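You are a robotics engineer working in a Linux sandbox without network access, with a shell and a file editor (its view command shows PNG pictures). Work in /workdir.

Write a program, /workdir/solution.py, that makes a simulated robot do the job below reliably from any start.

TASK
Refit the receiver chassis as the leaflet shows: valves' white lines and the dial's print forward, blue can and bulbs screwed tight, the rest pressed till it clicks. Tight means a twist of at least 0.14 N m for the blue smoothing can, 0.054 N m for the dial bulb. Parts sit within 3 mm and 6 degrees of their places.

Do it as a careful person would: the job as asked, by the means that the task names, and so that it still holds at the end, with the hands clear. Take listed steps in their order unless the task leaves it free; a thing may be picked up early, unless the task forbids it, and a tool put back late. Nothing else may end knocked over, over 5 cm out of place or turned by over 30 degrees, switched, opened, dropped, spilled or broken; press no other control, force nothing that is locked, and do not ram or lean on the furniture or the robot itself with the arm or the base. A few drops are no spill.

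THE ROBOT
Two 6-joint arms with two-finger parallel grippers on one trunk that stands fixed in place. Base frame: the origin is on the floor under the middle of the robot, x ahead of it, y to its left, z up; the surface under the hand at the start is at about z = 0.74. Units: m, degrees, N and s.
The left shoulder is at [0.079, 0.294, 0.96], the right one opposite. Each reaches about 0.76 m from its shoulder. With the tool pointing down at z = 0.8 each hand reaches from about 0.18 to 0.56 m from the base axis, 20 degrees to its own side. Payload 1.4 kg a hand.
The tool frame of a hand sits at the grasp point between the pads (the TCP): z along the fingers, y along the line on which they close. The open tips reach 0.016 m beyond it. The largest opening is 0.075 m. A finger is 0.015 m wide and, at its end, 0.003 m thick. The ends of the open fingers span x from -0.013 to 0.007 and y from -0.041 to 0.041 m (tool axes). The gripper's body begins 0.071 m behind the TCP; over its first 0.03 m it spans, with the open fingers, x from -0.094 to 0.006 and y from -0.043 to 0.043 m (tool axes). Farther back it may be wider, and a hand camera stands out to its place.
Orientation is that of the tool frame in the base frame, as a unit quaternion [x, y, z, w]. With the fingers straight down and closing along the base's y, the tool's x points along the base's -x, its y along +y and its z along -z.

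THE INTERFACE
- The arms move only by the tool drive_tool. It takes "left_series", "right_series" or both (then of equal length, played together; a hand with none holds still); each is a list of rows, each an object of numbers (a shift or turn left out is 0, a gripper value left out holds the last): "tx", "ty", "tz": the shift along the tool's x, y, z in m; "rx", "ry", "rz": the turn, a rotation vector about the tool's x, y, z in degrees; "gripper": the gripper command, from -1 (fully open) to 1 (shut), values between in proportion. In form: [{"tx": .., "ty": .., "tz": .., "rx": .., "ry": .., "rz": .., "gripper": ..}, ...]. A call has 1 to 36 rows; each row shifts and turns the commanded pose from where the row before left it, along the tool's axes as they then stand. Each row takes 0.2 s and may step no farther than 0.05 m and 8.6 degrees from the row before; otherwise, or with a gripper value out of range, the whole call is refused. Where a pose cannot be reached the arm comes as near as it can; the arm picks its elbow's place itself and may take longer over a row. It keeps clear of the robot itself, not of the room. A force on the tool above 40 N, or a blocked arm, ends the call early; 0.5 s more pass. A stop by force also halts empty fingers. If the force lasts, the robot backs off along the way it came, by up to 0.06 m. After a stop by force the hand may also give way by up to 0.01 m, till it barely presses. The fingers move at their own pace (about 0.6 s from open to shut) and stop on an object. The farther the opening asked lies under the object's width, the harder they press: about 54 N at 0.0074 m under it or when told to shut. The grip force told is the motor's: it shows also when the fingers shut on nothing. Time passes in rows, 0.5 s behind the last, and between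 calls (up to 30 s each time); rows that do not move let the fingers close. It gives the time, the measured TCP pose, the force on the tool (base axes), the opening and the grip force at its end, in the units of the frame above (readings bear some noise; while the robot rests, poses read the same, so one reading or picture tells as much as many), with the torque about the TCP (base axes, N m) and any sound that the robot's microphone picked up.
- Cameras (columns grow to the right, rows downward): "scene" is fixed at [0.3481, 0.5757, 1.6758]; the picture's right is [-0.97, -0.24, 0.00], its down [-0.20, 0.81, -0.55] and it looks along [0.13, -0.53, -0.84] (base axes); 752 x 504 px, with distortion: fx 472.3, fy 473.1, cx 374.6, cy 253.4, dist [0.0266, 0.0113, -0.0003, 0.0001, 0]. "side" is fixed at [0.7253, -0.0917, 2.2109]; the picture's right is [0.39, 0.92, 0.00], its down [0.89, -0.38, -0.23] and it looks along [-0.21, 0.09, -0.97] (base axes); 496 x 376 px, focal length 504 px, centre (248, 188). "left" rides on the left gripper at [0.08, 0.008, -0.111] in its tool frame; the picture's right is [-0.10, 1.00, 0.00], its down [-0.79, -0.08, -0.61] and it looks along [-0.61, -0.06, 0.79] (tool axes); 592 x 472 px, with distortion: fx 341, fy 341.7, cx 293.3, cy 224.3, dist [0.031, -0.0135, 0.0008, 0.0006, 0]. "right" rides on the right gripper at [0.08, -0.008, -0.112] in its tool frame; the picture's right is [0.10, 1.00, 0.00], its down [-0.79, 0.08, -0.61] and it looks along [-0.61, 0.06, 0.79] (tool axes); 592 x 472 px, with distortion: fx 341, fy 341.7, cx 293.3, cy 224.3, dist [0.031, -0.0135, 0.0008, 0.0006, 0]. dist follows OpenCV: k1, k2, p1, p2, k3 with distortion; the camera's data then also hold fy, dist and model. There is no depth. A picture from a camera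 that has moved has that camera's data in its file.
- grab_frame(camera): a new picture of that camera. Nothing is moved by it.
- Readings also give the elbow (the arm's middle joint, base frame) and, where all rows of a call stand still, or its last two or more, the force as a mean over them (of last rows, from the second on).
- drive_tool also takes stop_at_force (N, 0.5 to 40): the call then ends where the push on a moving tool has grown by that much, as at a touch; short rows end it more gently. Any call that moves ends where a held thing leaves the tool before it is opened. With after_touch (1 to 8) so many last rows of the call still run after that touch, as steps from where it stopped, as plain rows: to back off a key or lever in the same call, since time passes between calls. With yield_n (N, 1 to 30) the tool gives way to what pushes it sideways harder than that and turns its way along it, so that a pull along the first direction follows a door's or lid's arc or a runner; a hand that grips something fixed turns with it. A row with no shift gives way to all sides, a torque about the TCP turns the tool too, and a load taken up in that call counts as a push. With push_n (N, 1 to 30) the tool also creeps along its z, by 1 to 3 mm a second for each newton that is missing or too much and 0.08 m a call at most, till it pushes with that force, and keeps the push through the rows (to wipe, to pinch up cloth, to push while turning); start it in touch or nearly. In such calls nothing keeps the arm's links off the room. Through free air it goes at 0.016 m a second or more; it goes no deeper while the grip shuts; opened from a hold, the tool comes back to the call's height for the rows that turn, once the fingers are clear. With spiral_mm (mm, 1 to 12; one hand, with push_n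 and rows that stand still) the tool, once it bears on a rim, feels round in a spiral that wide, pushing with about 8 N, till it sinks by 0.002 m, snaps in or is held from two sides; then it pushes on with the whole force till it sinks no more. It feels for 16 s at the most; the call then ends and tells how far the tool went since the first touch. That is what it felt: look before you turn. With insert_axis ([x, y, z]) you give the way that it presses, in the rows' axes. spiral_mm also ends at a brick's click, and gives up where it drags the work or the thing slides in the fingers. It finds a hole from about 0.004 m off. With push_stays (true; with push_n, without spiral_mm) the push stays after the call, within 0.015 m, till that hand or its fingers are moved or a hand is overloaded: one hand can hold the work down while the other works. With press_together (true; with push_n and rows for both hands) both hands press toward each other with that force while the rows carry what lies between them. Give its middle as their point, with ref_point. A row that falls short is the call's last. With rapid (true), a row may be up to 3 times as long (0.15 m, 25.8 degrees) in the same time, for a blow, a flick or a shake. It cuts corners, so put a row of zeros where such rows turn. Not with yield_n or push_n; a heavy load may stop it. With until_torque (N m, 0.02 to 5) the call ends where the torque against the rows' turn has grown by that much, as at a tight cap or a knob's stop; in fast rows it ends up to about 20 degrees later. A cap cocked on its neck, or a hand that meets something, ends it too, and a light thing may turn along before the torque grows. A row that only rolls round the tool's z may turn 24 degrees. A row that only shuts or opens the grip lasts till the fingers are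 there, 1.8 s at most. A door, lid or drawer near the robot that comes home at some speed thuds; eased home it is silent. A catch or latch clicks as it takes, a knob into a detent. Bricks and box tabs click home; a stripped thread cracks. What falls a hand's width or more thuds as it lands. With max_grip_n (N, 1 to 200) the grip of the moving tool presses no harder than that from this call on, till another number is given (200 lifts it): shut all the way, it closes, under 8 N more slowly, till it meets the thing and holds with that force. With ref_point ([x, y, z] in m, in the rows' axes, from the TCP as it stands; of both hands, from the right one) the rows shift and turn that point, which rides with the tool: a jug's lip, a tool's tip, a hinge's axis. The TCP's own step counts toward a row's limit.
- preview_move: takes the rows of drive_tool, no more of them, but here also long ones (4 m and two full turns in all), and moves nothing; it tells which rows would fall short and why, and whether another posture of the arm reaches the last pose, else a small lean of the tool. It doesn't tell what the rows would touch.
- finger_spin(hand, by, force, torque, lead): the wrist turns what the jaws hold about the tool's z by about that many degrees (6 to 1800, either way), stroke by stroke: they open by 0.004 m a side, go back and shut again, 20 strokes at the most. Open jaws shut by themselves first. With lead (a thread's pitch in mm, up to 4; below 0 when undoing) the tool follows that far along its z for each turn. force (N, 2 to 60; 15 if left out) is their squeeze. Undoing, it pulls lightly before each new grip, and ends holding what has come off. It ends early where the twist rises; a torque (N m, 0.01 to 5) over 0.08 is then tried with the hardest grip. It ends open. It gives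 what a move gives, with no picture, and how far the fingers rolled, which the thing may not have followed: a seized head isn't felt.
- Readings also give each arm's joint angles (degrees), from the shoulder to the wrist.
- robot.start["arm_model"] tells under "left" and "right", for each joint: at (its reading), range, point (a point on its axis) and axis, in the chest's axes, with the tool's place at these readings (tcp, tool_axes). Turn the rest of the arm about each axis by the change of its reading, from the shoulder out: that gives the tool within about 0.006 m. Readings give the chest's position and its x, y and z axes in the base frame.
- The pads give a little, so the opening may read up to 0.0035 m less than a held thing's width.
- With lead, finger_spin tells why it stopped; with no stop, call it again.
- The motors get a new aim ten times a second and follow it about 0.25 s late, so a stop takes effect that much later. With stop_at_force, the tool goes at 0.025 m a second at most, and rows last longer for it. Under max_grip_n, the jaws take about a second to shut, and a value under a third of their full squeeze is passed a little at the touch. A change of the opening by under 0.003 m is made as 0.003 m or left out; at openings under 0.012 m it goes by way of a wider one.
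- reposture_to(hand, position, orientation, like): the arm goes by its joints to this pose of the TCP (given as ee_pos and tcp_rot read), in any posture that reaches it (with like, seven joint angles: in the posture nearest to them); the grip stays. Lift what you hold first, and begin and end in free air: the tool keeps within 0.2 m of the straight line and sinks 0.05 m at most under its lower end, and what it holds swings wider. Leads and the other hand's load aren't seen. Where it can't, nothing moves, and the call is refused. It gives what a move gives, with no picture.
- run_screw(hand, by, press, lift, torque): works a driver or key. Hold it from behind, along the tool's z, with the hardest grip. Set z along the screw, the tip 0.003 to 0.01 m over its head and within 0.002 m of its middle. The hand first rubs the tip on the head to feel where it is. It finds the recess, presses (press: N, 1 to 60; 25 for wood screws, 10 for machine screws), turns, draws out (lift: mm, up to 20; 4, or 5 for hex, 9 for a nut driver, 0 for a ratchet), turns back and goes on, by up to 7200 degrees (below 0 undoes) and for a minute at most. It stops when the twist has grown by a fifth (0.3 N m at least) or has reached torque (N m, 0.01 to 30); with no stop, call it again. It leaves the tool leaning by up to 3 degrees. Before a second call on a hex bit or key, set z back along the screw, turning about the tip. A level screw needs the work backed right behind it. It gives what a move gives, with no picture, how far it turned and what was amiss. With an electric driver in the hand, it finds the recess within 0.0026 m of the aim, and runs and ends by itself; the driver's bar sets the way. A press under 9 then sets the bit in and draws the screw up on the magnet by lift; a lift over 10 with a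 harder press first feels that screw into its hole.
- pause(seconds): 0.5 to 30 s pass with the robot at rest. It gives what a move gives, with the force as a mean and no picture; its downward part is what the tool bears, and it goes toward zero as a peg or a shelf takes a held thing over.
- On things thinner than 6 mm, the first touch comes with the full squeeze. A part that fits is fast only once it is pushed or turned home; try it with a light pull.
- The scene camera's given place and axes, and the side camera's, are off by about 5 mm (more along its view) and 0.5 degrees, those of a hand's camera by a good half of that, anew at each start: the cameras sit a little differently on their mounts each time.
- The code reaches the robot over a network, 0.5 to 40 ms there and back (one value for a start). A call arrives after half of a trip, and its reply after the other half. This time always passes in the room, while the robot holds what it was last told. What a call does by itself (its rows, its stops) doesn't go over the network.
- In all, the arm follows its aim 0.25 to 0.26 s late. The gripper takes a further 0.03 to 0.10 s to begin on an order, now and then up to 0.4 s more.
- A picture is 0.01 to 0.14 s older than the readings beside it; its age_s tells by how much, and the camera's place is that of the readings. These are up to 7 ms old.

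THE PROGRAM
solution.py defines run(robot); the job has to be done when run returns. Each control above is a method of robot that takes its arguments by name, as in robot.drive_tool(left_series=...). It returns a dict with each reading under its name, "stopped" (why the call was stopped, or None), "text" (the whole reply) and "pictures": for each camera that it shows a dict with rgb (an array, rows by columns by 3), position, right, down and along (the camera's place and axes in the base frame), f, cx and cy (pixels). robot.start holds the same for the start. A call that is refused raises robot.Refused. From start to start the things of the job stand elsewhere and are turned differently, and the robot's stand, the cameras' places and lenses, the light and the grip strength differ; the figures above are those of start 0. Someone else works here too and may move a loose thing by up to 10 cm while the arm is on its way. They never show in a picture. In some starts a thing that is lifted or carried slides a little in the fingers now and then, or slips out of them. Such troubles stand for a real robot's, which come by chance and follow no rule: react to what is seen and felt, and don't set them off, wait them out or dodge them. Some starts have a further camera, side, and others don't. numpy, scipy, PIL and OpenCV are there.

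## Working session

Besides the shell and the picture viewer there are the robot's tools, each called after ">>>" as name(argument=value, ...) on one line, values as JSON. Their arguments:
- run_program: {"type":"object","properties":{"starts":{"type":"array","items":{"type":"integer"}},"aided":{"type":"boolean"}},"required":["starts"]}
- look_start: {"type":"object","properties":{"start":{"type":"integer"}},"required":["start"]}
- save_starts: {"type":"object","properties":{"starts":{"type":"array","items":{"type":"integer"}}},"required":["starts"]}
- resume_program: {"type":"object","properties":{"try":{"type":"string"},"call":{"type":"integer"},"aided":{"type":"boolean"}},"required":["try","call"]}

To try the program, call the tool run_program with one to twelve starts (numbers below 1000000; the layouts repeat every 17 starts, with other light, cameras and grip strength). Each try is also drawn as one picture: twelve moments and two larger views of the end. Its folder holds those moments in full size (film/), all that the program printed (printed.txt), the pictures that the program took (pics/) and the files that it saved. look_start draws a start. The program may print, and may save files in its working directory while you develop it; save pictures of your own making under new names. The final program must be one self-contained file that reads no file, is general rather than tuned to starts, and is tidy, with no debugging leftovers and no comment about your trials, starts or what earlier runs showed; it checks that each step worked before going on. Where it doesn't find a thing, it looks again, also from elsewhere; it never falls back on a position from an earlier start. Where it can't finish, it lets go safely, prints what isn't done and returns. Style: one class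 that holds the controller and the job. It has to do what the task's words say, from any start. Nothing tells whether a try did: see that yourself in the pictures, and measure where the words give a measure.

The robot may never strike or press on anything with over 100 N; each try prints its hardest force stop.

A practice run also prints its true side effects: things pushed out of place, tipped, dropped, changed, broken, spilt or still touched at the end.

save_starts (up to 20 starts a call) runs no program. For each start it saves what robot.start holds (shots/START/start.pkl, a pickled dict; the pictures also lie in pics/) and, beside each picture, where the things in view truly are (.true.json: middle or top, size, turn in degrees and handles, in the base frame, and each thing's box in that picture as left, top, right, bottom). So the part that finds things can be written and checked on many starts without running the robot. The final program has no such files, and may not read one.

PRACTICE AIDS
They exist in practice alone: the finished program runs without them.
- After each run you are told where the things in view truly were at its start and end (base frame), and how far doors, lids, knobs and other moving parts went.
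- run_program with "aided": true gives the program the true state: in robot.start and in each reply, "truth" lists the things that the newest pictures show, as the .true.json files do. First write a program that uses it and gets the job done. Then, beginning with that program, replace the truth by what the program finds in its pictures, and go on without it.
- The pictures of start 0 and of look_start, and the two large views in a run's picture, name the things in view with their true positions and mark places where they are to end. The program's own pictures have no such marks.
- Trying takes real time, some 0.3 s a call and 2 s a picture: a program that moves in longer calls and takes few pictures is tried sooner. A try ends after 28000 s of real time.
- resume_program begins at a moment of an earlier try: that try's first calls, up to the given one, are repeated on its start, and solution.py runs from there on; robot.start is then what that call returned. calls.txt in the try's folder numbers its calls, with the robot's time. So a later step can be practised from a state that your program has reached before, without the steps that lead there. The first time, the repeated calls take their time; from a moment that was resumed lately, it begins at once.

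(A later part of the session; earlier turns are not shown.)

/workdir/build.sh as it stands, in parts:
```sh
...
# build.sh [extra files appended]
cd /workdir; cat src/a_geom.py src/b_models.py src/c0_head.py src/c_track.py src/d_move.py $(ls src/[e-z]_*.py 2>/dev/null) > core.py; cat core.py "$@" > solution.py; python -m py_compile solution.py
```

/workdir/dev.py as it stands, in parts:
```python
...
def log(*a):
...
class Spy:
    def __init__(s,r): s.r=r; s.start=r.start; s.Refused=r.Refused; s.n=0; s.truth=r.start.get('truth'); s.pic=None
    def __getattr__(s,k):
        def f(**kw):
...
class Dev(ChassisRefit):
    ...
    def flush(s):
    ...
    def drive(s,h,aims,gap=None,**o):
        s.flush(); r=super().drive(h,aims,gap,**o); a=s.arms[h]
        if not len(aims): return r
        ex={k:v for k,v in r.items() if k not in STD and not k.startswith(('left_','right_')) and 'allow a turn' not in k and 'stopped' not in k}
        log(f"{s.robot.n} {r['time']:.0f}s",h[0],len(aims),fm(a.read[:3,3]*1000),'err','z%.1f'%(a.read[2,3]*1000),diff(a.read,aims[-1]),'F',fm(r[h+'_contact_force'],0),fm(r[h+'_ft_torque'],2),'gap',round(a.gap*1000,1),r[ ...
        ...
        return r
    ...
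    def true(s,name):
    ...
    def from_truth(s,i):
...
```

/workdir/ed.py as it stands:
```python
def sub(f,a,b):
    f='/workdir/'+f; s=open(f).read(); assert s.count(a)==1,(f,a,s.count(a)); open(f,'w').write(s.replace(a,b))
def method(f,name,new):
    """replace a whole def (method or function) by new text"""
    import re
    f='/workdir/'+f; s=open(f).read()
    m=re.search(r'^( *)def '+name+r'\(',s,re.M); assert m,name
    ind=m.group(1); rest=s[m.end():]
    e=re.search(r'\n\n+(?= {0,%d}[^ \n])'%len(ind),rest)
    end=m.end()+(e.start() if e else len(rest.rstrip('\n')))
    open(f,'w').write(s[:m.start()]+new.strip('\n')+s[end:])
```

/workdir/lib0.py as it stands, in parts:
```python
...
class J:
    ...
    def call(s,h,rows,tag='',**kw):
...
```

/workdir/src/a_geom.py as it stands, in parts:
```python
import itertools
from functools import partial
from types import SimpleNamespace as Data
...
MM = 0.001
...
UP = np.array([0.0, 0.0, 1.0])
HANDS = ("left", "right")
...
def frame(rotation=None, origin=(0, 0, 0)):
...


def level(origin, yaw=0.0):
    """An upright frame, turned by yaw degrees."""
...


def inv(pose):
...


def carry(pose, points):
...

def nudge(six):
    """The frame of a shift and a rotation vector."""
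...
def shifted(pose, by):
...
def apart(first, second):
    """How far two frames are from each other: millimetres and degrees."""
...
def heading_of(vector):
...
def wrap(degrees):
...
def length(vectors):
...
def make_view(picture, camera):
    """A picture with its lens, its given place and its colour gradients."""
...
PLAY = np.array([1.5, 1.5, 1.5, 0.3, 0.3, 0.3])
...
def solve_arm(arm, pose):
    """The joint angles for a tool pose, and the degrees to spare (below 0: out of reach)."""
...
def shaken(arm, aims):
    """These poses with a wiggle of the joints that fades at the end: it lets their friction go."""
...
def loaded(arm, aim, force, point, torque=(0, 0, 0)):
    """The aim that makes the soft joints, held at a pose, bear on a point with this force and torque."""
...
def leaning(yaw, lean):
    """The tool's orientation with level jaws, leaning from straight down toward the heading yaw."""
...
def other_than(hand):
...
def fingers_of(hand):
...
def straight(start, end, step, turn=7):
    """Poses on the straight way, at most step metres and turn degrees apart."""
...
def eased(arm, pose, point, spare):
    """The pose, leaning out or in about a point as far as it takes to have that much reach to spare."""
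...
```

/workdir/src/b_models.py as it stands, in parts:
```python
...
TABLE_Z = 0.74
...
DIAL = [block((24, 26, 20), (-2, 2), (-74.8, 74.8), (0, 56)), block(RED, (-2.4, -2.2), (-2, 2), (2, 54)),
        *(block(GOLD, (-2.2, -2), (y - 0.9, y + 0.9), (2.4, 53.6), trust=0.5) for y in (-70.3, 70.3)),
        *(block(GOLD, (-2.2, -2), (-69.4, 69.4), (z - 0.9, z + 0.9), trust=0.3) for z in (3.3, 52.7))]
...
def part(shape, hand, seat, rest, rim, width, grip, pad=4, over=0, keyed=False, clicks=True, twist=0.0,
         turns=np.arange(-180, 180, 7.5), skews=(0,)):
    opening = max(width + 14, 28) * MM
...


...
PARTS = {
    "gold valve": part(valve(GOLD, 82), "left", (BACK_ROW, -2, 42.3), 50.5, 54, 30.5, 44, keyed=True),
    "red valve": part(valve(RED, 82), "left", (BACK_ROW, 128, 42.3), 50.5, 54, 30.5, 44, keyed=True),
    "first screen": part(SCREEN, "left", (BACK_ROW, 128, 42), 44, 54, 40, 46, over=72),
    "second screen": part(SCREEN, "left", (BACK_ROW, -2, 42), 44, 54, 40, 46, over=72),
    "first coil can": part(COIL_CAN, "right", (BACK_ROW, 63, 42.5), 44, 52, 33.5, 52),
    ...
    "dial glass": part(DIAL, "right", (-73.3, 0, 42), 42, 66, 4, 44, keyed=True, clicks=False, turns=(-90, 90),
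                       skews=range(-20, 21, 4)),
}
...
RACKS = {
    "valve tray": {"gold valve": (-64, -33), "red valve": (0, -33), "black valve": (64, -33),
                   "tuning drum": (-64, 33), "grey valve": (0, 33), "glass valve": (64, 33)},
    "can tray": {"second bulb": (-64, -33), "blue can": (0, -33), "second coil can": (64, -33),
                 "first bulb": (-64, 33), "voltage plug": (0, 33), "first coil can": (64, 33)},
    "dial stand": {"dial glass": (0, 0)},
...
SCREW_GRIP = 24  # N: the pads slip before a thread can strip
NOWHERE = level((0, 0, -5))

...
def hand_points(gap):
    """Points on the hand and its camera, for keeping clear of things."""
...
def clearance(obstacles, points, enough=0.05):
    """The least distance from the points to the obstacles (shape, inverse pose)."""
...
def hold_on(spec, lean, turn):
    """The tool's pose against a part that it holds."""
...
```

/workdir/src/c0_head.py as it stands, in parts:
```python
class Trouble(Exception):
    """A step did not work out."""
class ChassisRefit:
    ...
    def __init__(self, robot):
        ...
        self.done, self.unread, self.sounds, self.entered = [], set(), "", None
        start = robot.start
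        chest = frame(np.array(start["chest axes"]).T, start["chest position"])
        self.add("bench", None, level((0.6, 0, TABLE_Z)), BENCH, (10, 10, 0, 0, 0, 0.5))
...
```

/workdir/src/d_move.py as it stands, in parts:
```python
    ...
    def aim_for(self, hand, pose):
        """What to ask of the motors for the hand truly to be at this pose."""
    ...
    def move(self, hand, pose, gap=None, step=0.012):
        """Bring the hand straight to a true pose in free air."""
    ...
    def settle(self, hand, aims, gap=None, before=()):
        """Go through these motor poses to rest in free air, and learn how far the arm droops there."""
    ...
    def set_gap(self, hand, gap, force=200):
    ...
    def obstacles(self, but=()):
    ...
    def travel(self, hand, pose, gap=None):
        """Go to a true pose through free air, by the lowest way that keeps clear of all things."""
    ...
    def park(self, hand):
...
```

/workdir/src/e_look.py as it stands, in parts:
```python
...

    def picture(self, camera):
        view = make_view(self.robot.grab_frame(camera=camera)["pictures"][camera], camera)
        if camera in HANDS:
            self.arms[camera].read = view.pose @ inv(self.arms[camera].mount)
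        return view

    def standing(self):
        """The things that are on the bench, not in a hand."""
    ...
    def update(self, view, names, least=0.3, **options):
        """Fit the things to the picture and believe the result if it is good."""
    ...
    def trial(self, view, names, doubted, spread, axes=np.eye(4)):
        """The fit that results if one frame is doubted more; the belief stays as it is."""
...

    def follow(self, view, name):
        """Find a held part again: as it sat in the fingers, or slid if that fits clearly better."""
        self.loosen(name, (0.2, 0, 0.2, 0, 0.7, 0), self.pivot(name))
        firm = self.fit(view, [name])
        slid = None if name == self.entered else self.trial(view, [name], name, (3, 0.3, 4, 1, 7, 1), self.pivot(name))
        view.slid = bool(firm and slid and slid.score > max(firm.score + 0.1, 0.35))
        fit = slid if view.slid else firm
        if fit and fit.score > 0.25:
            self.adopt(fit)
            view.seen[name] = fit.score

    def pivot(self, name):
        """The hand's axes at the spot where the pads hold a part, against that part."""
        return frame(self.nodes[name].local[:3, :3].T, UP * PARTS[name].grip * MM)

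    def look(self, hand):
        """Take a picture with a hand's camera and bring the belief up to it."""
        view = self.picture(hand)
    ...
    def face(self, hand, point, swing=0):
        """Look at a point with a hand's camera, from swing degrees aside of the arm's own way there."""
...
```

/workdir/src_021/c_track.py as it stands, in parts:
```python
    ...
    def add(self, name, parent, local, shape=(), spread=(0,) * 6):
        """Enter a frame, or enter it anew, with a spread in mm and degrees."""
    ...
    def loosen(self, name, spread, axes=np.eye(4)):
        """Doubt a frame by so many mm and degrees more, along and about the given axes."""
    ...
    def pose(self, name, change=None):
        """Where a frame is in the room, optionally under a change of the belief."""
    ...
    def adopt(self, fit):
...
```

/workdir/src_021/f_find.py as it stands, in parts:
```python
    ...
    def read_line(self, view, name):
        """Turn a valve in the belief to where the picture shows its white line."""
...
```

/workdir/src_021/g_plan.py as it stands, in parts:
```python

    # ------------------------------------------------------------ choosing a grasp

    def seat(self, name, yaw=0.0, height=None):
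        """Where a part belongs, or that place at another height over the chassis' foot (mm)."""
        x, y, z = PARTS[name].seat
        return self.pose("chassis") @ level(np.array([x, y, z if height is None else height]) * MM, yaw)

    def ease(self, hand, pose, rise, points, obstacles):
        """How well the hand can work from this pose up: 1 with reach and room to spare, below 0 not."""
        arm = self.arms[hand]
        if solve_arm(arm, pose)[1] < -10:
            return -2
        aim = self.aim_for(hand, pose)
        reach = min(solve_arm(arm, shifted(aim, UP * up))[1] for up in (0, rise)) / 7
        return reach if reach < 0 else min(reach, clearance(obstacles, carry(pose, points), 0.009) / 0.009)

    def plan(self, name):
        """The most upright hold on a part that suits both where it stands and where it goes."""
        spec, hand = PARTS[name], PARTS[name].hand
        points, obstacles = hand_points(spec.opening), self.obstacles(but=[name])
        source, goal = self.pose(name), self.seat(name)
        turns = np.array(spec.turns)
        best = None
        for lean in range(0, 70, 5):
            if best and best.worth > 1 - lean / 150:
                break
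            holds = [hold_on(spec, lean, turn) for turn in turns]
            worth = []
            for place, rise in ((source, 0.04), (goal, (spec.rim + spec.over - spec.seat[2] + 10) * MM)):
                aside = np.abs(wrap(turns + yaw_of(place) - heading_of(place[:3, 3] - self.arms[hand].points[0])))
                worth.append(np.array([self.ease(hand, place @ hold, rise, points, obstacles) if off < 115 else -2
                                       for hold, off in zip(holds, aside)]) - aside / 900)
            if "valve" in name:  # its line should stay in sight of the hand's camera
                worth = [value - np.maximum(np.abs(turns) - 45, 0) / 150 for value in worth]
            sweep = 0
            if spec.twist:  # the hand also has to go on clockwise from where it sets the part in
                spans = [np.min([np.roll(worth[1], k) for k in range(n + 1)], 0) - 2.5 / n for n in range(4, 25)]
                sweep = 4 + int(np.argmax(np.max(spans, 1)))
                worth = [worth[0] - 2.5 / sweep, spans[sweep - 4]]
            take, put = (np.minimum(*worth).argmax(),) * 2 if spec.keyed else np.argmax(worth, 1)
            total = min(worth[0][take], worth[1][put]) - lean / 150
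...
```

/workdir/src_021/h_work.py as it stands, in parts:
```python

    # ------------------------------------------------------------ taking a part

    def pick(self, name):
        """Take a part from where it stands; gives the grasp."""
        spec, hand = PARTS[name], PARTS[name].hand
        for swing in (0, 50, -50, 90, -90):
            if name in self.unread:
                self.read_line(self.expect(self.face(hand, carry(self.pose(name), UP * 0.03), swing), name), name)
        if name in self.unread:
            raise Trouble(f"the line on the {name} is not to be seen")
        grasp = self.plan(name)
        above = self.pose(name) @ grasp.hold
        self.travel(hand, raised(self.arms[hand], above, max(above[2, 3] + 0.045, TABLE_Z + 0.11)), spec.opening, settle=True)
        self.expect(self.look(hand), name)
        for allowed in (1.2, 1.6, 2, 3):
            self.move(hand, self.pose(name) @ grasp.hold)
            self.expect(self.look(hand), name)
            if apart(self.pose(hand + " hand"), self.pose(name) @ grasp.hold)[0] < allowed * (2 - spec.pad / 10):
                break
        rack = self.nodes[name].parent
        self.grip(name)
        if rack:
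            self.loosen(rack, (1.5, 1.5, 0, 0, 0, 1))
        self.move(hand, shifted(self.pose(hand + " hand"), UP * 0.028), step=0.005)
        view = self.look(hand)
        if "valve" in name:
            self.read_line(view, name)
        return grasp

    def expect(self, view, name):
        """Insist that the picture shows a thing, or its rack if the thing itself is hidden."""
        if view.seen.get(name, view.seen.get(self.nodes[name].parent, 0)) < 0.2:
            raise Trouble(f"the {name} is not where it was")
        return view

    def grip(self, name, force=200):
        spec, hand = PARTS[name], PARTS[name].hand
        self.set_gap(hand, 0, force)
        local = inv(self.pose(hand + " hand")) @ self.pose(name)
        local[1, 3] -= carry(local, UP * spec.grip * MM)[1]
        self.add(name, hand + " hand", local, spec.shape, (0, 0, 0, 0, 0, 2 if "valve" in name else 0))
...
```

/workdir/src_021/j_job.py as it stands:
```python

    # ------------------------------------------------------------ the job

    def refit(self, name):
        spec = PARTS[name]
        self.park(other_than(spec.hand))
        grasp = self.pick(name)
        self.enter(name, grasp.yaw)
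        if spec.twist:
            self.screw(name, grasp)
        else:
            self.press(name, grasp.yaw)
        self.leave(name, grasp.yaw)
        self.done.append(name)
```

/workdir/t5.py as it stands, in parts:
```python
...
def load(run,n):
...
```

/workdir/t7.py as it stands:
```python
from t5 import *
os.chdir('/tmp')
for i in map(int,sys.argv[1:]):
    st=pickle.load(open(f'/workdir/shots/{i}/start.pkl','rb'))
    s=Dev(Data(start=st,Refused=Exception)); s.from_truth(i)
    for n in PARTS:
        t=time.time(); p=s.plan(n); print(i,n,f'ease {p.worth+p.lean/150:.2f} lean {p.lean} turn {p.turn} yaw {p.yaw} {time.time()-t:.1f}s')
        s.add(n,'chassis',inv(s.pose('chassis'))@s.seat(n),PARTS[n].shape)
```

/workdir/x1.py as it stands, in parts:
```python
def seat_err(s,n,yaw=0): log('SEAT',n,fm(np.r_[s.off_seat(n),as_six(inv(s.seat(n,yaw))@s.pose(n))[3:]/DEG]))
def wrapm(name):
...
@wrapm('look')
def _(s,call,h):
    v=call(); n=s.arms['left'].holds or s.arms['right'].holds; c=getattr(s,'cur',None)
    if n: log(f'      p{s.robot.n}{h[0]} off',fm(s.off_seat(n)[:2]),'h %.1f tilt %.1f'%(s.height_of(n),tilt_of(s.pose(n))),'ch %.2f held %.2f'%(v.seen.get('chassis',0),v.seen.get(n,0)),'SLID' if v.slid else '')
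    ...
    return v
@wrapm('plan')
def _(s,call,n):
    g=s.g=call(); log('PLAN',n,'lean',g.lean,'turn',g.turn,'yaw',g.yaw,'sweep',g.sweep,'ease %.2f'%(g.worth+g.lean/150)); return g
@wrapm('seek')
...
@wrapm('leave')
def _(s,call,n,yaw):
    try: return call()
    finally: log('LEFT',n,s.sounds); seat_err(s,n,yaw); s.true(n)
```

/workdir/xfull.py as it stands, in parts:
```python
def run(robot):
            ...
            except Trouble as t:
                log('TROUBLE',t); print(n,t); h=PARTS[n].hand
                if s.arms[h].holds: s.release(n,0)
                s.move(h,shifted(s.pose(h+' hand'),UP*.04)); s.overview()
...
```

```bash
cd /workdir && python - <<'EOF'
from ed import *
sub('src/a_geom.py','from functools import partial','from contextlib import suppress\nfrom functools import partial')
f='src/e_look.py'
method(f,'picture','''
    def picture(self, camera):
        return make_view(self.robot.grab_frame(camera=camera)["pictures"][camera], camera)
''')
method(f,'follow','''
    def follow(self, view, name):
        """Find a held part again: as it sat in the fingers, or slid if that fits clearly better."""
        self.loosen(name, (0.2, 0, 0.2, 0, 0.7, 0), self.pivot(name))
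        firm = self.fit(view, [name])
        slid = None if name == self.entered else self.trial(view, [name], name, SLIDE, self.pivot(name))
        view.slid = bool(firm and slid and slid.score > max(firm.score + 0.08, 0.35))
        fit = slid if view.slid else firm
        if fit and fit.score > 0.25:
            self.adopt(fit)
            view.seen[name] = fit.score
''')
method(f,'pivot','''
    def pivot(self, name):
        """A frame in a held part at the spot between the pads: y along the jaws, z up the part."""
        hand = inv(self.nodes[name].local)
        return level(carry(hand, (-4 * MM, 0, PARTS[name].pad * MM)), heading_of(hand[:, 1]) - 90)
''')
method(f,'look','''
    def look(self, hand, patient=True):
        """Take a picture with a hand's camera and bring the belief up to it."""
        view = self.picture(hand)
        self.update(view, fingers_of(hand), 0.45)
        things = [name for name in self.standing() if name not in ("bench", "leaflet")]
        fit = self.fit(view, things)
        if fit and fit.score < 0.45:
            fit = self.trial(view, things, hand + " hand", 3 * PLAY)
        view.seen, view.slid = {}, False
        if fit and fit.score > 0.35:
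            self.adopt(fit)
            view.seen = {name: score for name, score in fit.each.items() if fit.counts[name] > 8}
        elif fit and patient:  # the arm may still be swinging
            self.take(self.robot.pause(seconds=2.5), [hand])
            return self.look(hand, False)
        for arm in self.arms.values():
            if arm.holds:
                self.follow(view, arm.holds)
        return view
''')
sub('src/b_models.py','NOWHERE =','SLIDE = (2, 0.3, 7, 1, 7, 1)  # mm and degrees: how a part may shift between the pads\nNOWHERE =')
sub('src/c0_head.py','        start = robot.start\n','        self.seats = {name: spec.seat for name, spec in PARTS.items()}\n        start = robot.start\n')
open('src/g_plan.py','w').write('''
    # ------------------------------------------------------------ choosing a grasp

    def seat(self, name, yaw=0.0, height=None):
        """Where a part belongs, or that place at another height over the chassis' foot (mm)."""
        x, y, z = self.seats[name]
        return self.pose("chassis") @ level(np.array([x, y, z if height is None else height]) * MM, yaw)

    def nearer_hand(self, pose):
        return min(HANDS, key=lambda hand: length(pose[:3, 3] - self.arms[hand].points[0]))

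    def ease(self, hand, pose, rise, points, obstacles):
        """How well the hand can work from this pose up: 1 with reach and room to spare, below 0 not."""
        arm = self.arms[hand]
        aside = abs(wrap(heading_of(pose[:, 1]) - 90 - heading_of(pose[:3, 3] - arm.points[0])))
        if solve_arm(arm, pose)[1] < -10:
            return -2
        aim = self.aim_for(hand, pose) @ inv(nudge(arm.droop))
        reach = min(solve_arm(arm, shifted(aim, UP * up))[1] for up in (0, rise)) / 10
        room = 1 if reach < 0 else clearance(obstacles, carry(pose, points), 0.009) / 0.009
        return min(reach, room) + 0.1 * min(max(reach, room), 1) - 0.1 - aside / 900

    def plan(self, name, hand, goal):
        """The most upright hold on a part that suits both where it stands and where it goes."""
        spec, source = PARTS[name], self.pose(name)
        ease = partial(self.ease, hand, points=hand_points(spec.opening), obstacles=self.obstacles(but=[name]))
        turns, rise = np.array(spec.turns), (spec.rim + spec.over - spec.seat[2] + 10) * MM
        best = Data(worth=-np.inf)
        for lean, skew in itertools.product(range(0, 75, 5), spec.skews):
            cost = lean / 150 + abs(skew) / 40
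            if best.worth > 1 - cost:
                continue
            holds = [hold_on(spec, lean, turn) for turn in turns]
            worth = np.array([[ease(source @ level((0, 0, 0), skew) @ hold, 0.04), ease(goal @ hold, rise)] for hold in holds]).T
            if "valve" in name:  # its line should stay in sight of the hand's camera
                worth -= np.maximum(np.abs(turns) - 45, 0) / 150
            take, put = (worth.min(0).argmax(),) * 2 if spec.keyed else worth.argmax(1)
            total = min(worth[0, take], worth[1, put]) - cost
            if total > best.worth:
                best = Data(worth=total, hand=hand, hold=holds[take], yaw=turns[put] - turns[take], skew=skew,
                            lean=lean, turn=turns[put])
        return best

    def plan_turning(self, name):
        """The hold on a screwed part from which the nearer hand can turn it well and far clockwise."""
        spec, place = PARTS[name], self.seat(name)
        hand = self.nearer_hand(place)
        ease = partial(self.ease, hand, points=hand_points(spec.opening), obstacles=self.obstacles(but=[name]))
        best = Data(worth=-np.inf)
        for lean in range(0, 55, 5):
            worth = [ease(place @ hold_on(spec, lean, turn), 0.01) for turn in spec.turns]
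            for steps in range(4, 25):
                span = np.min([np.roll(worth, k) for k in range(steps + 1)], 0) - 2.5 / steps - lean / 150
                if span.max() > best.worth:
                    best = Data(worth=span.max(), hand=hand, hold=hold_on(spec, lean, spec.turns[span.argmax()]), yaw=0,
                                skew=0, sweep=7.5 * steps, lean=lean, turn=spec.turns[span.argmax()])
        return best
''')
open('src/h_work.py','w').write('''
    # ------------------------------------------------------------ taking a part

    def expect(self, view, name):
        """Insist that the picture shows a thing, or what it stands in if it is hidden itself."""
        if view.seen.get(name, view.seen.get(self.nodes[name].parent, 0)) < 0.2:
            raise Trouble(f"the {name} is not where it was")
        return view

    def find_line(self, name, hand):
        """Look at a valve from several sides till its white line shows."""
        for swing in (0, 50, -50, 90, -90):
            if name in self.unread:
                self.read_line(self.expect(self.face(hand, carry(self.pose(name), UP * 0.03), swing), name), name)
        if name in self.unread:
            raise Trouble(f"the line on the {name} is not to be seen")

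    def approach(self, name, grasp):
        """Bring the open fingers down around a part."""
        spec, hand = PARTS[name], grasp.hand
        hold = level((0, 0, 0), grasp.skew) @ grasp.hold
        above = self.pose(name) @ hold
        self.park(other_than(hand))
        self.travel(hand, shifted(above, UP * max(0.045, TABLE_Z + 0.11 - above[2, 3])), spec.opening)
        self.expect(self.look(hand), name)
        for allowed in (1.2, 1.6, 2, 3, 4):
            self.move(hand, self.pose(name) @ hold)
            self.expect(self.look(hand), name)
            if apart(self.pose(hand + " hand"), self.pose(name) @ hold)[0] < allowed * (2 - spec.pad / 10):
                return
        raise Trouble(f"the fingers do not get to the {name}")

    def grip(self, name, hand, force=200):
        spec = PARTS[name]
        self.set_gap(hand, 0, force)
        self.add(name, hand + " hand", inv(self.pose(hand + " hand")) @ self.pose(name), spec.shape)
        local = self.nodes[name].local
        local[1, 3] -= carry(local, UP * self.pivot(name)[2, 3])[1]
        self.loosen(name, (1, 0.7, 1, 1.5, 1.5, 2.5 * spec.keyed), self.pivot(name))
        self.arms[hand].holds = name
        self.check_grip(hand)

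    def check_grip(self, hand):
        arm = self.arms[hand]
        if arm.holds and arm.gap < 0.55 * PARTS[arm.holds].width * MM:
            name, arm.holds = arm.holds, None
            self.add(name, None, self.pose(name), PARTS[name].shape)
            raise Trouble(f"the {name} is not in the fingers")

    def pick(self, name, grasp):
        """Take a part up from where it stands."""
        hand, rack = grasp.hand, self.nodes[name].parent
        self.approach(name, grasp)
        if rack in RACKS:  # skew jaws turn the rack a little as they shut
            self.nodes[rack].local = self.nodes[rack].local @ level((0, 0, 0), grasp.skew)
        self.grip(name, hand)
        if rack in RACKS:
            self.loosen(rack, np.array([1.5, 1.5, 0, 0, 0, 1]) * (1 + abs(grasp.skew) / 6))
        rise = 0.028 + (PARTS[name].over * MM if rack == "chassis" else 0)
        self.move(hand, shifted(self.pose(hand + " hand"), UP * rise), step=0.005)
        view = self.look(hand)
        if "valve" in name:
            self.read_line(view, name)

    def release(self, name, grasp):
        """Open the fingers on a part that stands in its place on the chassis."""
        spec, height = PARTS[name], max(self.height_of(name), PARTS[name].seat[2])
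        self.add(name, "chassis", inv(self.pose("chassis")) @ self.seat(name, grasp.yaw, height), spec.shape,
                 (0.5, 0.5, 1.5, 1, 1, 2 * spec.keyed))
        self.arms[grasp.hand].holds = self.entered = None
        self.set_gap(grasp.hand, spec.opening)

    def leave(self, name, grasp):
        """Let go of a part in its place, draw back and see that it stands there."""
        self.release(name, grasp)
        self.loosen("chassis", (0.3, 0.3, 0, 0, 0, 0.1))
        self.move(grasp.hand, shifted(self.pose(grasp.hand + " hand"), UP * 0.03))
        self.expect(self.look(grasp.hand), name)

    # ------------------------------------------------------------ fitting a part

    def carrying(self, name, pose):
        """The hand's pose that puts the held part at this pose."""
        return pose @ inv(self.nodes[name].local)

    def off_seat(self, name):
        """Where a part's foot is against its place, in mm along the chassis' axes."""
        return carry(inv(self.seat(name)), self.pose(name)[:3, 3]) / MM

    def height_of(self, name):
        return PARTS[name].seat[2] + self.off_seat(name)[2]

    def second_look(self, name, grasp):
        """Let the other hand's camera tell what the holding hand's own cannot: how far off the part is."""
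        other = other_than(grasp.hand)
        self.loosen(name, (1.5, 0, 1.5, 0, 2.5, 0), self.pivot(name))
        self.face(other, carry(self.pose(name), UP * 0.01), 15 if other == "left" else -15)
        self.park(other)

    def line_up(self, name, grasp, height, aside=(0, 0), slack=1):
        """Bring the held part's foot over its place, at this height."""
        for allowed in (0.7, 0.9, 1.2, 1.5, 2):
            self.move(grasp.hand, self.carrying(name, self.seat(name, 0, height) @ level(np.r_[aside, 0] * MM, grasp.yaw)))
            self.expect(self.look(grasp.hand), "chassis")
            if length(self.off_seat(name)[:2] - aside) < allowed * slack:
                break

    def pushes(self, name, hand, base, forces, ahead=0):
        """The aims that make the hand, standing at the motor pose base, push its part
        straight down, along a line so many mm ahead of the part's axis."""
        point = carry(base @ self.nodes[name].local @ self.pivot(name), (ahead * MM, 0, 0))
        return [loaded(self.arms[hand], base, -UP * force, point) for force in forces]

    def enter(self, name, grasp):
        """Carry the held part over and set it into its opening with a light push."""
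        spec, hand = PARTS[name], grasp.hand
        arm, node, aside = self.arms[hand], self.nodes[name], np.zeros(2)
        self.travel(hand, self.carrying(name, self.seat(name, grasp.yaw, spec.rim + spec.over + 22)))
        self.look(hand)
        if spec.shape is DIAL or apart(node.local, inv(grasp.hold))[0] > 5:
            self.second_look(name, grasp)
        if spec.over:
            self.line_up(name, grasp, spec.rim + spec.over - 8, slack=3)
        self.sounds = ""
        for attempt in range(6):
            self.line_up(name, grasp, spec.rim + 5, aside, 3 if spec.over else 1)
            base = shifted(arm.aim, -UP * (self.height_of(name) - max(spec.rest, spec.rim - 9)) * MM)
            self.drive(hand, straight(arm.aim, base, 0.002) + [base] + shaken(arm, self.pushes(name, hand, base, (0.5, 1, 2))))
            held, self.entered = node.local, name
            self.loosen(name, (0.5, 0, 1, 0, 2.5, 0), self.pivot(name))
            self.expect(self.look(hand), "chassis")
            sunk = spec.rim - self.height_of(name) > np.clip(0.4 * (spec.rim - spec.rest), 1.4, 3)
            if "snap" in self.sounds or (sunk and length(self.off_seat(name)[:2]) < 6):
                node.local = held
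                return
            aside, self.entered = np.clip(aside - 0.6 * self.off_seat(name)[:2], -3, 3), None
            if attempt % 2:
                self.second_look(name, grasp)
        raise Trouble(f"the {name} does not go into its place")

    def press(self, name, grasp, peaks):
        """Push the held part straight down, in ever firmer strokes; True once it is home."""
        spec, hand = PARTS[name], grasp.hand
        base = self.aim_for(hand, self.carrying(name, self.seat(name, grasp.yaw)))
        push = partial(self.pushes, name, hand, eased(self.arms[hand], base, (base @ self.nodes[name].local)[:3, 3], 1))
        for peak in peaks:
            rocking = np.array([0, -1, -1, 0, 1, 1, 0]) * (peak - 18) / 2.5 if peak > 25 else np.zeros(3)
            self.drive(hand, push(np.arange(3, peak, 3)) + [push([peak], ahead)[0] for ahead in rocking]
                       + push(np.r_[np.arange(peak, 0, -3.5), 0.5]))
            if "snap" in self.sounds:
                return True
            if not spec.clicks:
                self.expect(self.look(hand), "chassis")
                if self.off_seat(name)[2] < 1.5:
                    return True
        return False

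    def screw(self, name):
        """Turn a part in, stroke by stroke, till it stands against more than the twist asked."""
        spec, grasp = PARTS[name], self.plan_turning(name)
        hand, arm = grasp.hand, self.arms[grasp.hand]
        self.nodes[name].local[:3, :3] = np.eye(3)
        self.approach(name, grasp)
        for _ in range(int(1800 / grasp.sweep)):
            self.grip(name, hand, SCREW_GRIP)
            height = np.clip(self.height_of(name), spec.seat[2], spec.rest)
            yaws = np.linspace(0, -grasp.sweep, int(grasp.sweep / 6) + 2)
            way = [self.aim_for(hand, self.carrying(name, self.seat(name, yaw, height))) for yaw in yaws]
            gone = 0
            while gone < len(way):
                aims = [self.pushes(name, hand, aim, [2])[0] for aim in way[gone:gone + (6 if height < spec.seat[2] + 2 else 36)]]
                gone += len(aims)
                self.drive(hand, aims)
                if self.reply[hand + "_ft_torque"][2] > spec.twist + 0.07 and height < spec.seat[2] + 2.5:
                    return self.leave(name, grasp)
            self.release(name, grasp)
            way = [self.aim_for(hand, self.seat(name, yaw, height - 0.6) @ grasp.hold) for yaw in yaws[::-1]]
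            self.settle(hand, way[-1:], before=way[:-1])
            self.look(hand)
            if apart(self.pose(hand + " hand"), self.pose(name) @ grasp.hold)[0] > 2:
                self.move(hand, self.pose(name) @ grasp.hold)
        raise Trouble(f"the {name} does not get tight")
''')
open('src/j_job.py','w').write('''
    # ------------------------------------------------------------ the job

    def refit(self, name):
        spec = PARTS[name]
        self.find_line(name, spec.hand)
        grasp = self.plan(name, spec.hand, self.seat(name))
        self.pick(name, grasp)
        self.enter(name, grasp)
        if spec.twist:
            self.leave(name, grasp)
            return self.screw(name)
        if not self.press(name, grasp, (14, 20, 25, 29)):
            self.release(name, grasp)
            self.move(grasp.hand, self.pose(name) @ grasp.hold)
            self.look(grasp.hand)
            self.grip(name, grasp.hand)
            if not self.press(name, grasp, (25, 29, 33)):
                raise Trouble(f"the {name} does not click home")
        self.leave(name, grasp)
''')
sub('dev.py',"s.flush(); r=super().drive(h,aims,gap,**o); a=s.arms[h]\n        if not len(aims): return r","s.flush(); a=s.arms[h]; n0=len(s.robot.stops)\n        try: return super().drive(h,aims,gap,**o)\n        finally:\n          for t in s.robot.stops[n0:]: log('STOP',t)\n          s.logdrive(h,aims)\n    def logdrive(s,h,aims):\n        r=s.reply; a=s.arms[h]")
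sub('dev.py',"s.pic=None\n","s.pic=None; s.stops=[]\n")
sub('dev.py',"            s.n+=1\n","            s.n+=1\n            if k!='grab_frame' and (r.get('stopped') or 'out of reach' in r['text']): s.stops.append(' '.join(l for l in r['text'].split('\\n') if 'stop' in l or 'reach' in l or 'heard' in l))\n")
sub('x1.py','''def _(s,call,h):
    v=call();''','''def _(s,call,h,patient=True):
    v=call()
    if not patient: log('IMPATIENT'); return v
   ''')
sub('x1.py','''@wrapm('plan')
def _(s,call,n):
    g=s.g=call(); log('PLAN',n,'lean',g.lean,'turn',g.turn,'yaw',g.yaw,'sweep',g.sweep,'ease %.2f'%(g.worth+g.lean/150)); return g''','''def _(s,call,n,*a):
    g=s.g=call(); log('PLAN',n,g.hand,'lean',g.lean,'turn',g.turn,'yaw',g.yaw,'skew',g.skew,'sweep',getattr(g,'sweep',0),'ease %.2f'%(g.worth+g.lean/150+abs(g.skew)/40)); return g
wrapm('plan')(_); wrapm('plan_turning')(_)''')
sub('x1.py','def _(s,call,n,yaw):','def _(s,call,n,g):')
sub('x1.py','seat_err(s,n,yaw); s.true(n)','seat_err(s,n,g.yaw); s.true(n)')
sub('xfull.py',"h=PARTS[n].hand\n","h=s.g.hand\n")
sub('xfull.py',"s.release(n,0)","s.release(n,s.g)")
open('t7.py','w').write('''from t5 import *
os.chdir('/tmp')
only=[a for a in sys.argv[1:] if not a.isdigit()]
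for i in [int(a) for a in sys.argv[1:] if a.isdigit()]:
    st=pickle.load(open(f'/workdir/shots/{i}/start.pkl','rb'))
    s=Dev(Data(start=st,Refused=Exception)); s.from_truth(i); out=[]
    for n in PARTS:
        if not only or any(k.replace('_',' ') in n for k in only):
            t=time.time(); p=s.plan(n,PARTS[n].hand,s.seat(n)); out.append(f'{n[:3]}{n.split()[1][:2]} {p.worth+p.lean/150+abs(p.skew)/40:.2f}/{p.lean}/{p.turn:.0f}'+(f'/k{p.skew}' if p.skew else ''))
            if PARTS[n].twist: p=s.plan_turning(n); out.append(f'({p.hand[0]} {p.worth+p.lean/150+2.5*7.5/p.sweep:.2f}/{p.lean}/{p.sweep:.0f})')
        s.add(n,'chassis',inv(s.pose('chassis'))@s.seat(n),PARTS[n].shape)
    print(i,*out)
''')
EOF
./build.sh dev.py x1.py xfull.py; time python t7.py $(seq 0 16) first_coil bulb dial blue
```

```text
0 firco 0.69/65/15 bluca 1.00/30/15 (r 0.94/35/75) firbu 0.53/35/38 (l 0.88/20/68) secbu 0.73/15/38 (r 0.91/20/75) diagl 0.59/40/90/k-16
1 firco 0.97/55/8 bluca 1.00/20/15 (r 0.94/25/82) firbu 0.60/30/38 (l 0.87/5/150) secbu 0.75/0/-45 (r 0.88/5/142) diagl 0.94/25/90
2 firco 0.97/50/8 bluca 1.00/15/15 (r 0.87/15/135) firbu 0.63/25/45 (l 0.86/0/180) secbu 0.75/0/38 (r 0.88/5/142) diagl 0.86/15/90/k-8
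3 firco 0.68/65/15 bluca 1.00/30/22 (r 0.95/30/68) firbu 0.55/40/45 (l 0.88/20/60) secbu 0.73/15/38 (r 0.92/15/68) diagl 0.66/40/90
4 firco 0.96/50/15 bluca 1.00/15/22 (r 0.93/15/90) firbu 0.60/30/45 (l 0.86/0/180) secbu 0.75/0/82 (r 0.87/5/150) diagl 0.94/20/90/k-16
5 firco 0.97/50/8 bluca 1.00/10/22 (r 0.87/15/172) firbu 0.63/25/45 (l 0.86/0/180) secbu 0.75/0/38 (r 0.87/5/150) diagl 0.94/25/90
6 firco 0.94/50/15 bluca 1.00/15/22 (r 0.92/15/105) firbu 0.60/30/45 (l 0.88/5/142) secbu 0.75/0/82 (r 0.87/5/150) diagl 0.81/20/90/k-20
7 firco 0.97/50/8 bluca 0.98/10/22 (r 0.87/15/172) firbu 0.63/25/45 (l 0.86/0/180) secbu 0.75/0/38 (r 0.87/5/150) diagl 0.58/30/90/k-20
8 firco 0.25/65/22 bluca 1.00/30/22 (r 0.95/35/68) firbu 0.53/45/45 (l 0.91/25/60) secbu 0.68/20/22 (r 0.91/25/68) diagl 0.07/40/90
9 firco 0.92/55/15 bluca 1.00/20/15 (r 0.94/25/75) firbu 0.60/30/45 (l 0.87/5/150) secbu 0.75/0/-52 (r 0.88/10/128) diagl 0.94/30/90/k-12
10 firco 0.69/65/15 bluca 1.00/35/8 (r 0.95/40/60) firbu 0.57/35/30 (l 0.93/20/75) secbu 0.68/20/22 (r 0.73/25/112) diagl -0.10/45/90/k-4
11 firco 0.49/60/15 bluca 1.00/25/22 (r 0.95/30/68) firbu 0.55/40/45 (l 0.93/20/68) secbu 0.75/0/135 (r 0.92/15/75) diagl 0.65/35/90
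12 firco 0.53/60/15 bluca 1.00/25/22 (r 0.95/30/75) firbu 0.55/40/45 (l 0.92/20/68) secbu 0.76/0/-82 (r 0.92/15/82) diagl 0.78/35/90/k-16
13 firco 0.97/55/8 bluca 1.00/15/22 (r 0.94/20/82) firbu 0.60/30/45 (l 0.88/5/142) secbu 0.75/0/82 (r 0.87/5/150) diagl 0.94/25/90
14 firco 0.96/50/15 bluca 1.00/15/22 (r 0.93/15/98) firbu 0.60/30/45 (l 0.86/0/180) secbu 0.75/0/45 (r 0.87/5/150) diagl 0.94/20/90
15 firco 0.93/55/15 bluca 1.00/25/8 (r 0.95/30/60) firbu 0.60/30/38 (l 0.89/10/128) secbu 0.75/0/-90 (r 0.90/15/82) diagl 0.80/35/90/k-20
16 firco 0.92/55/15 bluca 1.00/20/22 (r 0.94/25/82) firbu 0.60/30/45 (l 0.88/5/142) secbu 0.75/0/98 (r 0.88/5/150) diagl 0.87/25/90/k-16
real	2m57.299s
user	2m55.660s
sys	0m0.456s
```

```bash
cd /workdir && python - <<'EOF'
from ed import *
f='src/b_models.py'
sub(f,'skews=(0,)):','skews=(0,), backs=(0,)):')
sub(f,'skews=range(-20, 21, 4)),','skews=range(-20, 21, 4), backs=(0, 22)),')
method(f,'hold_on','''
def hold_on(spec, lean, turn, back=0):
    """The tool's pose against a part that it holds, so many mm short of its middle."""
    return level(UP * spec.grip * MM, turn) @ frame(leaning(0, lean), (-back * MM, 0, 0)) @ level((4 * MM, 0, -spec.pad * MM))
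''')
f='src/g_plan.py'
sub(f,'''        for lean, skew in itertools.product(range(0, 75, 5), spec.skews):
            cost = lean / 150 + abs(skew) / 40''','''        for lean, skew, back in itertools.product(range(0, 75, 5), spec.skews, spec.backs):
            cost = lean / 150 + abs(skew) / 40 + back / 100''')
sub(f,'holds = [hold_on(spec, lean, turn) for','holds = [hold_on(spec, lean, turn, back) for')
sub(f,'''                            lean=lean, turn=turns[put])''','''                            lean=lean, turn=turns[put], cost=cost, back=back)''')
sub('t7.py',"{p.worth+p.lean/150+abs(p.skew)/40:.2f}/{p.lean}/{p.turn:.0f}'","{p.worth+p.cost:.2f}/{p.lean}/{p.turn:.0f}/b{p.back}'")
sub('x1.py',"(g.worth+g.lean/150+abs(g.skew)/40)","(g.worth+getattr(g,'cost',0))")
EOF
./build.sh dev.py x1.py xfull.py; python t7.py 0 3 8 10 11 dial
```

```text
0 diagl 0.59/40/90/b0/k-16
3 diagl 0.66/40/90/b0
8 diagl 0.07/40/90/b0
10 diagl -0.10/45/90/b0/k-4
11 diagl 0.65/35/90/b0
```

>>> run_program(starts=[7,10], aided=true)

```text
start 7: the program ran to its end; ended at 922 s after 422 calls; force stops 1, the hardest at 40 N; side effects: none; picture: runs/025_start7/film.png
truly, at the start (base frame, m): receiver chassis middle [0.528, -0.01, 0.784], turned -90.0 degrees; black dial glass middle [0.642, -0.4, 0.774], turned -145.0 degrees; red valve middle [0.535, 0.202, 0.787], turned -69.0 degrees; gold valve middle [0.472, 0.207, 0.787], turned -129.0 degrees; grey valve middle [0.54, 0.268, 0.783], turned -84.0 degrees; glass valve middle [0.604, 0.263, 0.792], turned -109.0 degrees; black valve middle [0.599, 0.197, 0.789], turned -54.0 degrees; cream tuning drum middle [0.477, 0.273, 0.758], turned -94.0 degrees; copper coil can middle [0.602, -0.23, 0.779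], turned -90.0 degrees; silver valve screen middle [0.457, 0.371, 0.771], turned -103.0 degrees; copper coil can middle [0.602, -0.296, 0.779], turned -90.0 degrees; silver valve screen middle [0.533, 0.358, 0.771], turned -77.0 degrees; blue smoothing can middle [0.538, -0.296, 0.781], turned -90.0 degrees; green voltage plug middle [0.538, -0.23, 0.758], turned -90.0 degrees; dial bulb middle [0.474, -0.229, 0.761], turned -90.0 degrees; dial bulb middle [0.474, -0.295, 0.761], turned -90.0 degrees
truly, at the end (base frame, m): receiver chassis middle [0.528, -0.01, 0.784], turned -90.0 degrees; black dial glass middle [0.642, -0.4, 0.774], turned -145.0 degrees; red valve middle [0.597, 0.118, 0.823], turned -90.0 degrees; gold valve middle [0.596, -0.012, 0.823], turned -90.0 degrees; grey valve middle [0.528, 0.052, 0.819], turned -90.0 degrees; glass valve middle [0.528, -0.012, 0.828], turned -90.0 degrees; black valve middle [0.527, -0.076, 0.825], turned -90.0 degrees; cream tuning drum middle [0.528, 0.118, 0.823], turned 157.0 degrees; copper coil can middle [0.596, 0.053, 0.816], turned -91.0 degrees; silver valve screen middle [0.457, 0.371, 0.771], turned -103.0 degrees; copper coil can middle [0.595, -0.077, 0.816], turned -66.0 degrees; silver valve screen middle [0.596, 0.118, 0.813], turned -109.0 degrees; blue smoothing can middle [0.527, -0.14, 0.818], turned -68.0 degrees; green voltage plug middle [0.466, -0.15, 0.8], turned -55.0 degrees; dial bulb middle [0.472, -0.229, 0.761], turned -90.0 degrees; dial bulb middle [0.472, -0.295, 0.761], turned -90.0 degrees
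first screen the first screen does not click home
second screen the second screen is not where it was
voltage plug the left arm was stopped on its way
first bulb the fingers do not get to the first bulb
second bulb the fingers do not get to the second bulb
dial glass the fingers do not get to the dial glass

start 10: the program ran to its end; ended at 301 s after 139 calls; force stops 0; side effects: none; picture: runs/025_start10/film.png
truly, at the start (base frame, m): receiver chassis middle [0.609, 0.003, 0.784], turned -83.0 degrees; black dial glass middle [0.503, -0.406, 0.774], turned -167.0 degrees; red valve middle [0.552, 0.234, 0.787], turned -60.0 degrees; gold valve middle [0.488, 0.228, 0.787], turned -120.0 degrees; grey valve middle [0.545, 0.3, 0.783], turned -75.0 degrees; glass valve middle [0.609, 0.306, 0.792], turned -100.0 degrees; black valve middle [0.615, 0.24, 0.789], turned -45.0 degrees; cream tuning drum middle [0.482, 0.294, 0.758], turned -85.0 degrees; copper coil can middle [0.592, -0.217, 0.779], turned -89.0 degrees; silver valve screen middle [0.435, 0.403, 0.771], turned -89.0 degrees; copper coil can middle [0.593, -0.283, 0.779], turned -89.0 degrees; silver valve screen middle [0.563, 0.394, 0.771], turned -91.0 degrees; blue smoothing can middle [0.529, -0.284, 0.781], turned -89.0 degrees; green voltage plug middle [0.528, -0.218, 0.758], turned -89.0 degrees; dial bulb middle [0.464, -0.22, 0.761], turned -89.0 degrees; dial bulb middle [0.465, -0.286, 0.761], turned -89.0 degrees
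truly, at the end (base frame, m): receiver chassis middle [0.609, 0.003, 0.784], turned -83.0 degrees; black dial glass middle [0.503, -0.406, 0.774], turned -167.0 degrees; red valve middle [0.66, 0.139, 0.823], turned -84.0 degrees; gold valve middle [0.677, 0.009, 0.823], turned -83.0 degrees; grey valve middle [0.545, 0.3, 0.783], turned -75.0 degrees; glass valve middle [0.609, 0.306, 0.792], turned -100.0 degrees; black valve middle [0.615, 0.24, 0.789], turned -45.0 degrees; cream tuning drum middle [0.482, 0.294, 0.758], turned -85.0 degrees; copper coil can middle [0.669, 0.074, 0.816], turned -37.0 degrees; silver valve screen middle [0.497, 0.429, 0.771], turned -90.0 degrees; copper coil can middle [0.685, -0.055, 0.816], turned -68.0 degrees; silver valve screen middle [0.563, 0.394, 0.771], turned -91.0 degrees; blue smoothing can middle [0.528, -0.284, 0.781], turned -89.0 degrees; green voltage plug middle [0.527, -0.218, 0.758], turned -89.0 degrees; dial bulb middle [0.463, -0.22, 0.761], turned -89.0 degrees; dial bulb middle [0.464, -0.286, 0.761], turned -89.0 degrees
first screen the first screen is not where it was
second screen the fingers do not get to the second screen
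e); setattr(Dev,name,lambda s,*a,**k:f(s,lambda:g(s,*a,**k),*a,**k))
                                                                     ~^^^^^^^^^^
  File "solution.py", line 1177, in plan
    worth -= np.maximum(np.abs(turns) - 45, 0) / 150
numpy._core._exceptions._UFuncOutputCastingError: Cannot cast ufunc 'subtract' output from dtype('float64') to dtype('int64') with casting rule 'same_kind'
```

```bash
cd /workdir; cat > sec.sh <<'EOF'
#!/bin/bash
# sec.sh run "from pattern" "to pattern" [width] : part of a log, compact
f=$(ls -d /workdir/runs/$1)/log.txt
awk -v a="$2" -v b="$3" '$0~a{p=1} p{print} p&&$0~b{exit}' $f | grep -v "^   fit p" | sed -E 's/^([0-9]+) [0-9]+s ([lr] [0-9]+) \[[^]]*\] err/\1 \2/; s/foot.top \[[^]]*\] //; s/believed //; s/^   true [a-z ]*/   T /; s/^ +/ /; s/-0\.0+([] ])/0\1/g; s/([[ -])0\./\1./g; s/(yaw -?[0-9]+)\.[0-9]/\1/g' | cut -c1-${4:-170}
EOF
grep SEEK runs/025_start7/log.txt; ./sec.sh 025_start7 "=== enter voltage" "second bulb" 210 | head -40; ./sec.sh 025_start10 "PLAN first screen" "TROUBLE the fing" 150
```

```text
SEEK chassis scene camera True [539 -10] -0.3
SEEK leaflet scene camera True [704 113] -3.6
SEEK valve tray scene camera True [541 233] -4.4
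SEEK first screen scene camera True [536 357] -0.0
SEEK second screen scene camera True [535 358] 0.0
SEEK can tray scene camera True [541 -261] -0.1
SEEK dial stand scene camera True [646 -402] -59.1
=== enter voltage plug (call 337)
338 r 20 z841.1 [.0 -2.3 1.6 -.1 -.2 0] F [0 0 0] [.00 .04 .03] gap 20.8 59.1  
 p339r off [1.4 -.1] h 72.7 tilt .7 ch .59 held .52 
 T [468 -151 822] yaw 14 tilt 8 | [454.9 -152.6 825.2] yaw 14 tilt .7 
340 r 8 z828.5 [-.8 -1.7 5.5 -.2 -.1 -.1] F [-1 -0 1] [.06 .00 -.01] gap 20.8 59.5  
 p341r off [-1.2 .4] h 61.0 tilt .1 ch .58 held .42 
 T [465 -150 810] yaw 14 tilt 9 | [452.4 -152.0 813.5] yaw 14 tilt .1 
342 r 7 z828.0 [-1.5 -2.8 7.9 -.2 .2 0] F [-0 -0 2] [.06 -.15 .03] gap 20.8 58.9  
 p343r off [-2.0 -.2] h 60.8 tilt .4 ch .59 held .44 
 T [465 -151 810] yaw 14 tilt 9 | [451.6 -152.6 813.3] yaw 14 tilt .4 
344 r 7 z827.7 [-2.8 -2.9 9.9 -.3 .3 .0] F [-1 -1 2] [.02 -.16 .00] gap 20.8 58.5  
 p345r off [-2.1 -.2] h 60.8 tilt .3 ch .59 held .45 
 T [465 -151 810] yaw 14 tilt 9 | [451.5 -152.6 813.3] yaw 14 tilt .3 
346 r 7 z827.0 [-3.9 -4.1 11.6 -.4 .5 0] F [-3 -0 3] [.01 -.19 -.09] gap 20.8 59.2  
 p347r off [-2.3 -.9] h 60.7 tilt .5 ch .58 held .42 
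 T [465 -151 809] yaw 14 tilt 9 | [451.3 -153.2 813.2] yaw 14 tilt .5 
348 r 7 z826.7 [-5.1 -3.9 13.8 -.6 .7 -.2] F [-3 -0 3] [.05 -.21 -.04] gap 20.8 59.0  
 p349r off [-2.4 -.7] h 60.9 tilt .4 ch .59 held .42 
 T [464 -151 809] yaw 14 tilt 9 | [451.2 -153.0 813.4] yaw 14 tilt .4 
350 r 19 z824.5 [-3.3 -4.2 33.9 -.7 -.2 -.2] F [-2 -1 12] [.06 -.60 .01] gap 20.8 59.2  
 p351r off [-2.2 -1.4] h 60.3 tilt .7 ch .59 held .44 
 T [465 -151 809] yaw 14 tilt 9 | [451.3 -153.7 812.8] yaw 14 tilt .7 
352 r 8 z827.1 [-6.0 -5.7 16.1 -.9 .7 0] F [-1 0 5] [.03 -.29 -.06] gap 20.8 58.7  
 p353r off [-2.1 -1.2] h 61.7 tilt .5 ch .58 held .43 
 T [465 -151 810] yaw 14 tilt 9 | [451.5 -153.5 814.2] yaw 14 tilt .5 
354 r 7 z827.2 [-6.8 -4.7 14.8 -.9 .9 -.2] F [-6 -2 4] [.02 -.25 .01] gap 20.8 58.7  
 p355r off [-2.4 -1.0] h 62.0 tilt .6 ch .60 held .42 
 T [465 -151 810] yaw 14 tilt 9 | [451.2 -153.3 814.5] yaw 14 tilt .6 
356 r 7 z827.2 [-6.3 -5.8 14.9 -.7 .7 -.2] F [-3 -0 4] [.01 -.27 -.01] gap 20.8 58.4  
 p357r off [-2.5 -1.3] h 62.1 tilt .5 ch .58 held .43 
 T [465 -151 810] yaw 14 tilt 10 | [451.0 -153.6 814.6] yaw 14 tilt .5 
358 r 7 z827.6 [-6.7 -5.8 15.4 -1.2 1.2 -.3] F [-2 -2 4] [.07 -.26 -.07] gap 20.8 59.2  
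 p359r off [-3.0 -1.6] h 62.8 tilt 1.0 ch .60 held .45 
 T [464 -152 811] yaw 14 tilt 10 | [450.6 -153.8 815.3] yaw 14 tilt 1.0 
360 r 7 z827.4 [-6.8 -6.2 15.2 -1.2 .9 -.2] F [-3 -0 4] [.02 -.25 -.06] gap 20.8 59.1  
 p361r off [-3.1 -1.6] h 62.8 tilt .9 ch .59 held .42 
 T [464 -152 811] yaw 14 tilt 10 | [450.5 -153.8 815.3] yaw 14 tilt .9 
362 r 20 z825.1 [-5.4 -5.7 37.3 -1.1 .1 -.2] F [-1 -0 11] [-.03 -.56 .00] gap 20.8 58.6  
 p363r off [-2.9 -2.1] h 62.3 tilt 1.0 ch .59 held .42 
 T [464 -152 810] yaw 14 tilt 10 | [450.6 -154.3 814.8] yaw 14 tilt 1.0 
PLAN first screen left lean 45 turn -22.5 yaw -37 skew 0 sweep 0 ease 1.00
=== pick first screen (call 64)
65 l 26 z852.9 [-1.2 -.1 -.9 .0 .1 -.3] F [0 -1 0] [.01 -.03 .00] gap 53.8 .0  
 p66l first screen .15 in hand [41.0 2.3 49.9]
TROUBLE the first screen is not where it was
67 l 10 z894.0 [-.3 .4 -.1 -.1 .0 .0] F [-0 0 1] [.01 .03 .01] gap 53.8 .1  
68 l 14 z981.4 [-.3 1.3 .2 -.2 .1 -.1] F [-0 -0 -1] [.04 .05 .02] gap 53.8 .1  
PLAN second screen left lean 60 turn -15.0 yaw -37 skew 0 sweep 0 ease .62
=== pick second screen (call 70)
71 l 18 z854.2 [-1.0 .3 .3 0 .0 -.1] F [-0 -0 0] [.01 -.02 .02] gap 53.8 .1  
 p72l second screen .63 in hand [52.5 1.3 37.6]
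73 l 12 z794.2 [3.2 1.0 6.3 .2 -1.1 .2] F [1 -1 1] [.01 -.02 .05] gap 53.4 .1  
 p74l second screen .66 in hand [3.4 1.0 3.3]
75 l 7 z794.1 [6.8 -.3 10.2 .4 -2.2 -.1] F [-0 0 2] [.01 .08 -.01] gap 53.4 .0  
 p76l second screen .67 in hand [3.5 1.2 3.0]
77 l 7 z793.6 [8.0 1.4 12.6 .7 -2.6 -.1] F [1 0 1] [.02 .11 -.05] gap 53.4 .1  
 p78l second screen .67 in hand [2.6 1.4 3.9]
79 l 7 z793.2 [8.3 1.2 12.3 .6 -2.7 -.3] F [-1 -1 3] [.05 .12 .01] gap 53.4 .2  
 p80l second screen .67 in hand [2.6 1.4 3.7]
81 l 7 z793.1 [8.1 .4 12.4 .5 -2.6 -.1] F [-0 -1 3] [.08 .18 .05] gap 53.4 .0  
 p82l second screen .64 in hand [2.5 .5 3.4]
TROUBLE the fingers do not get to the second screen
```

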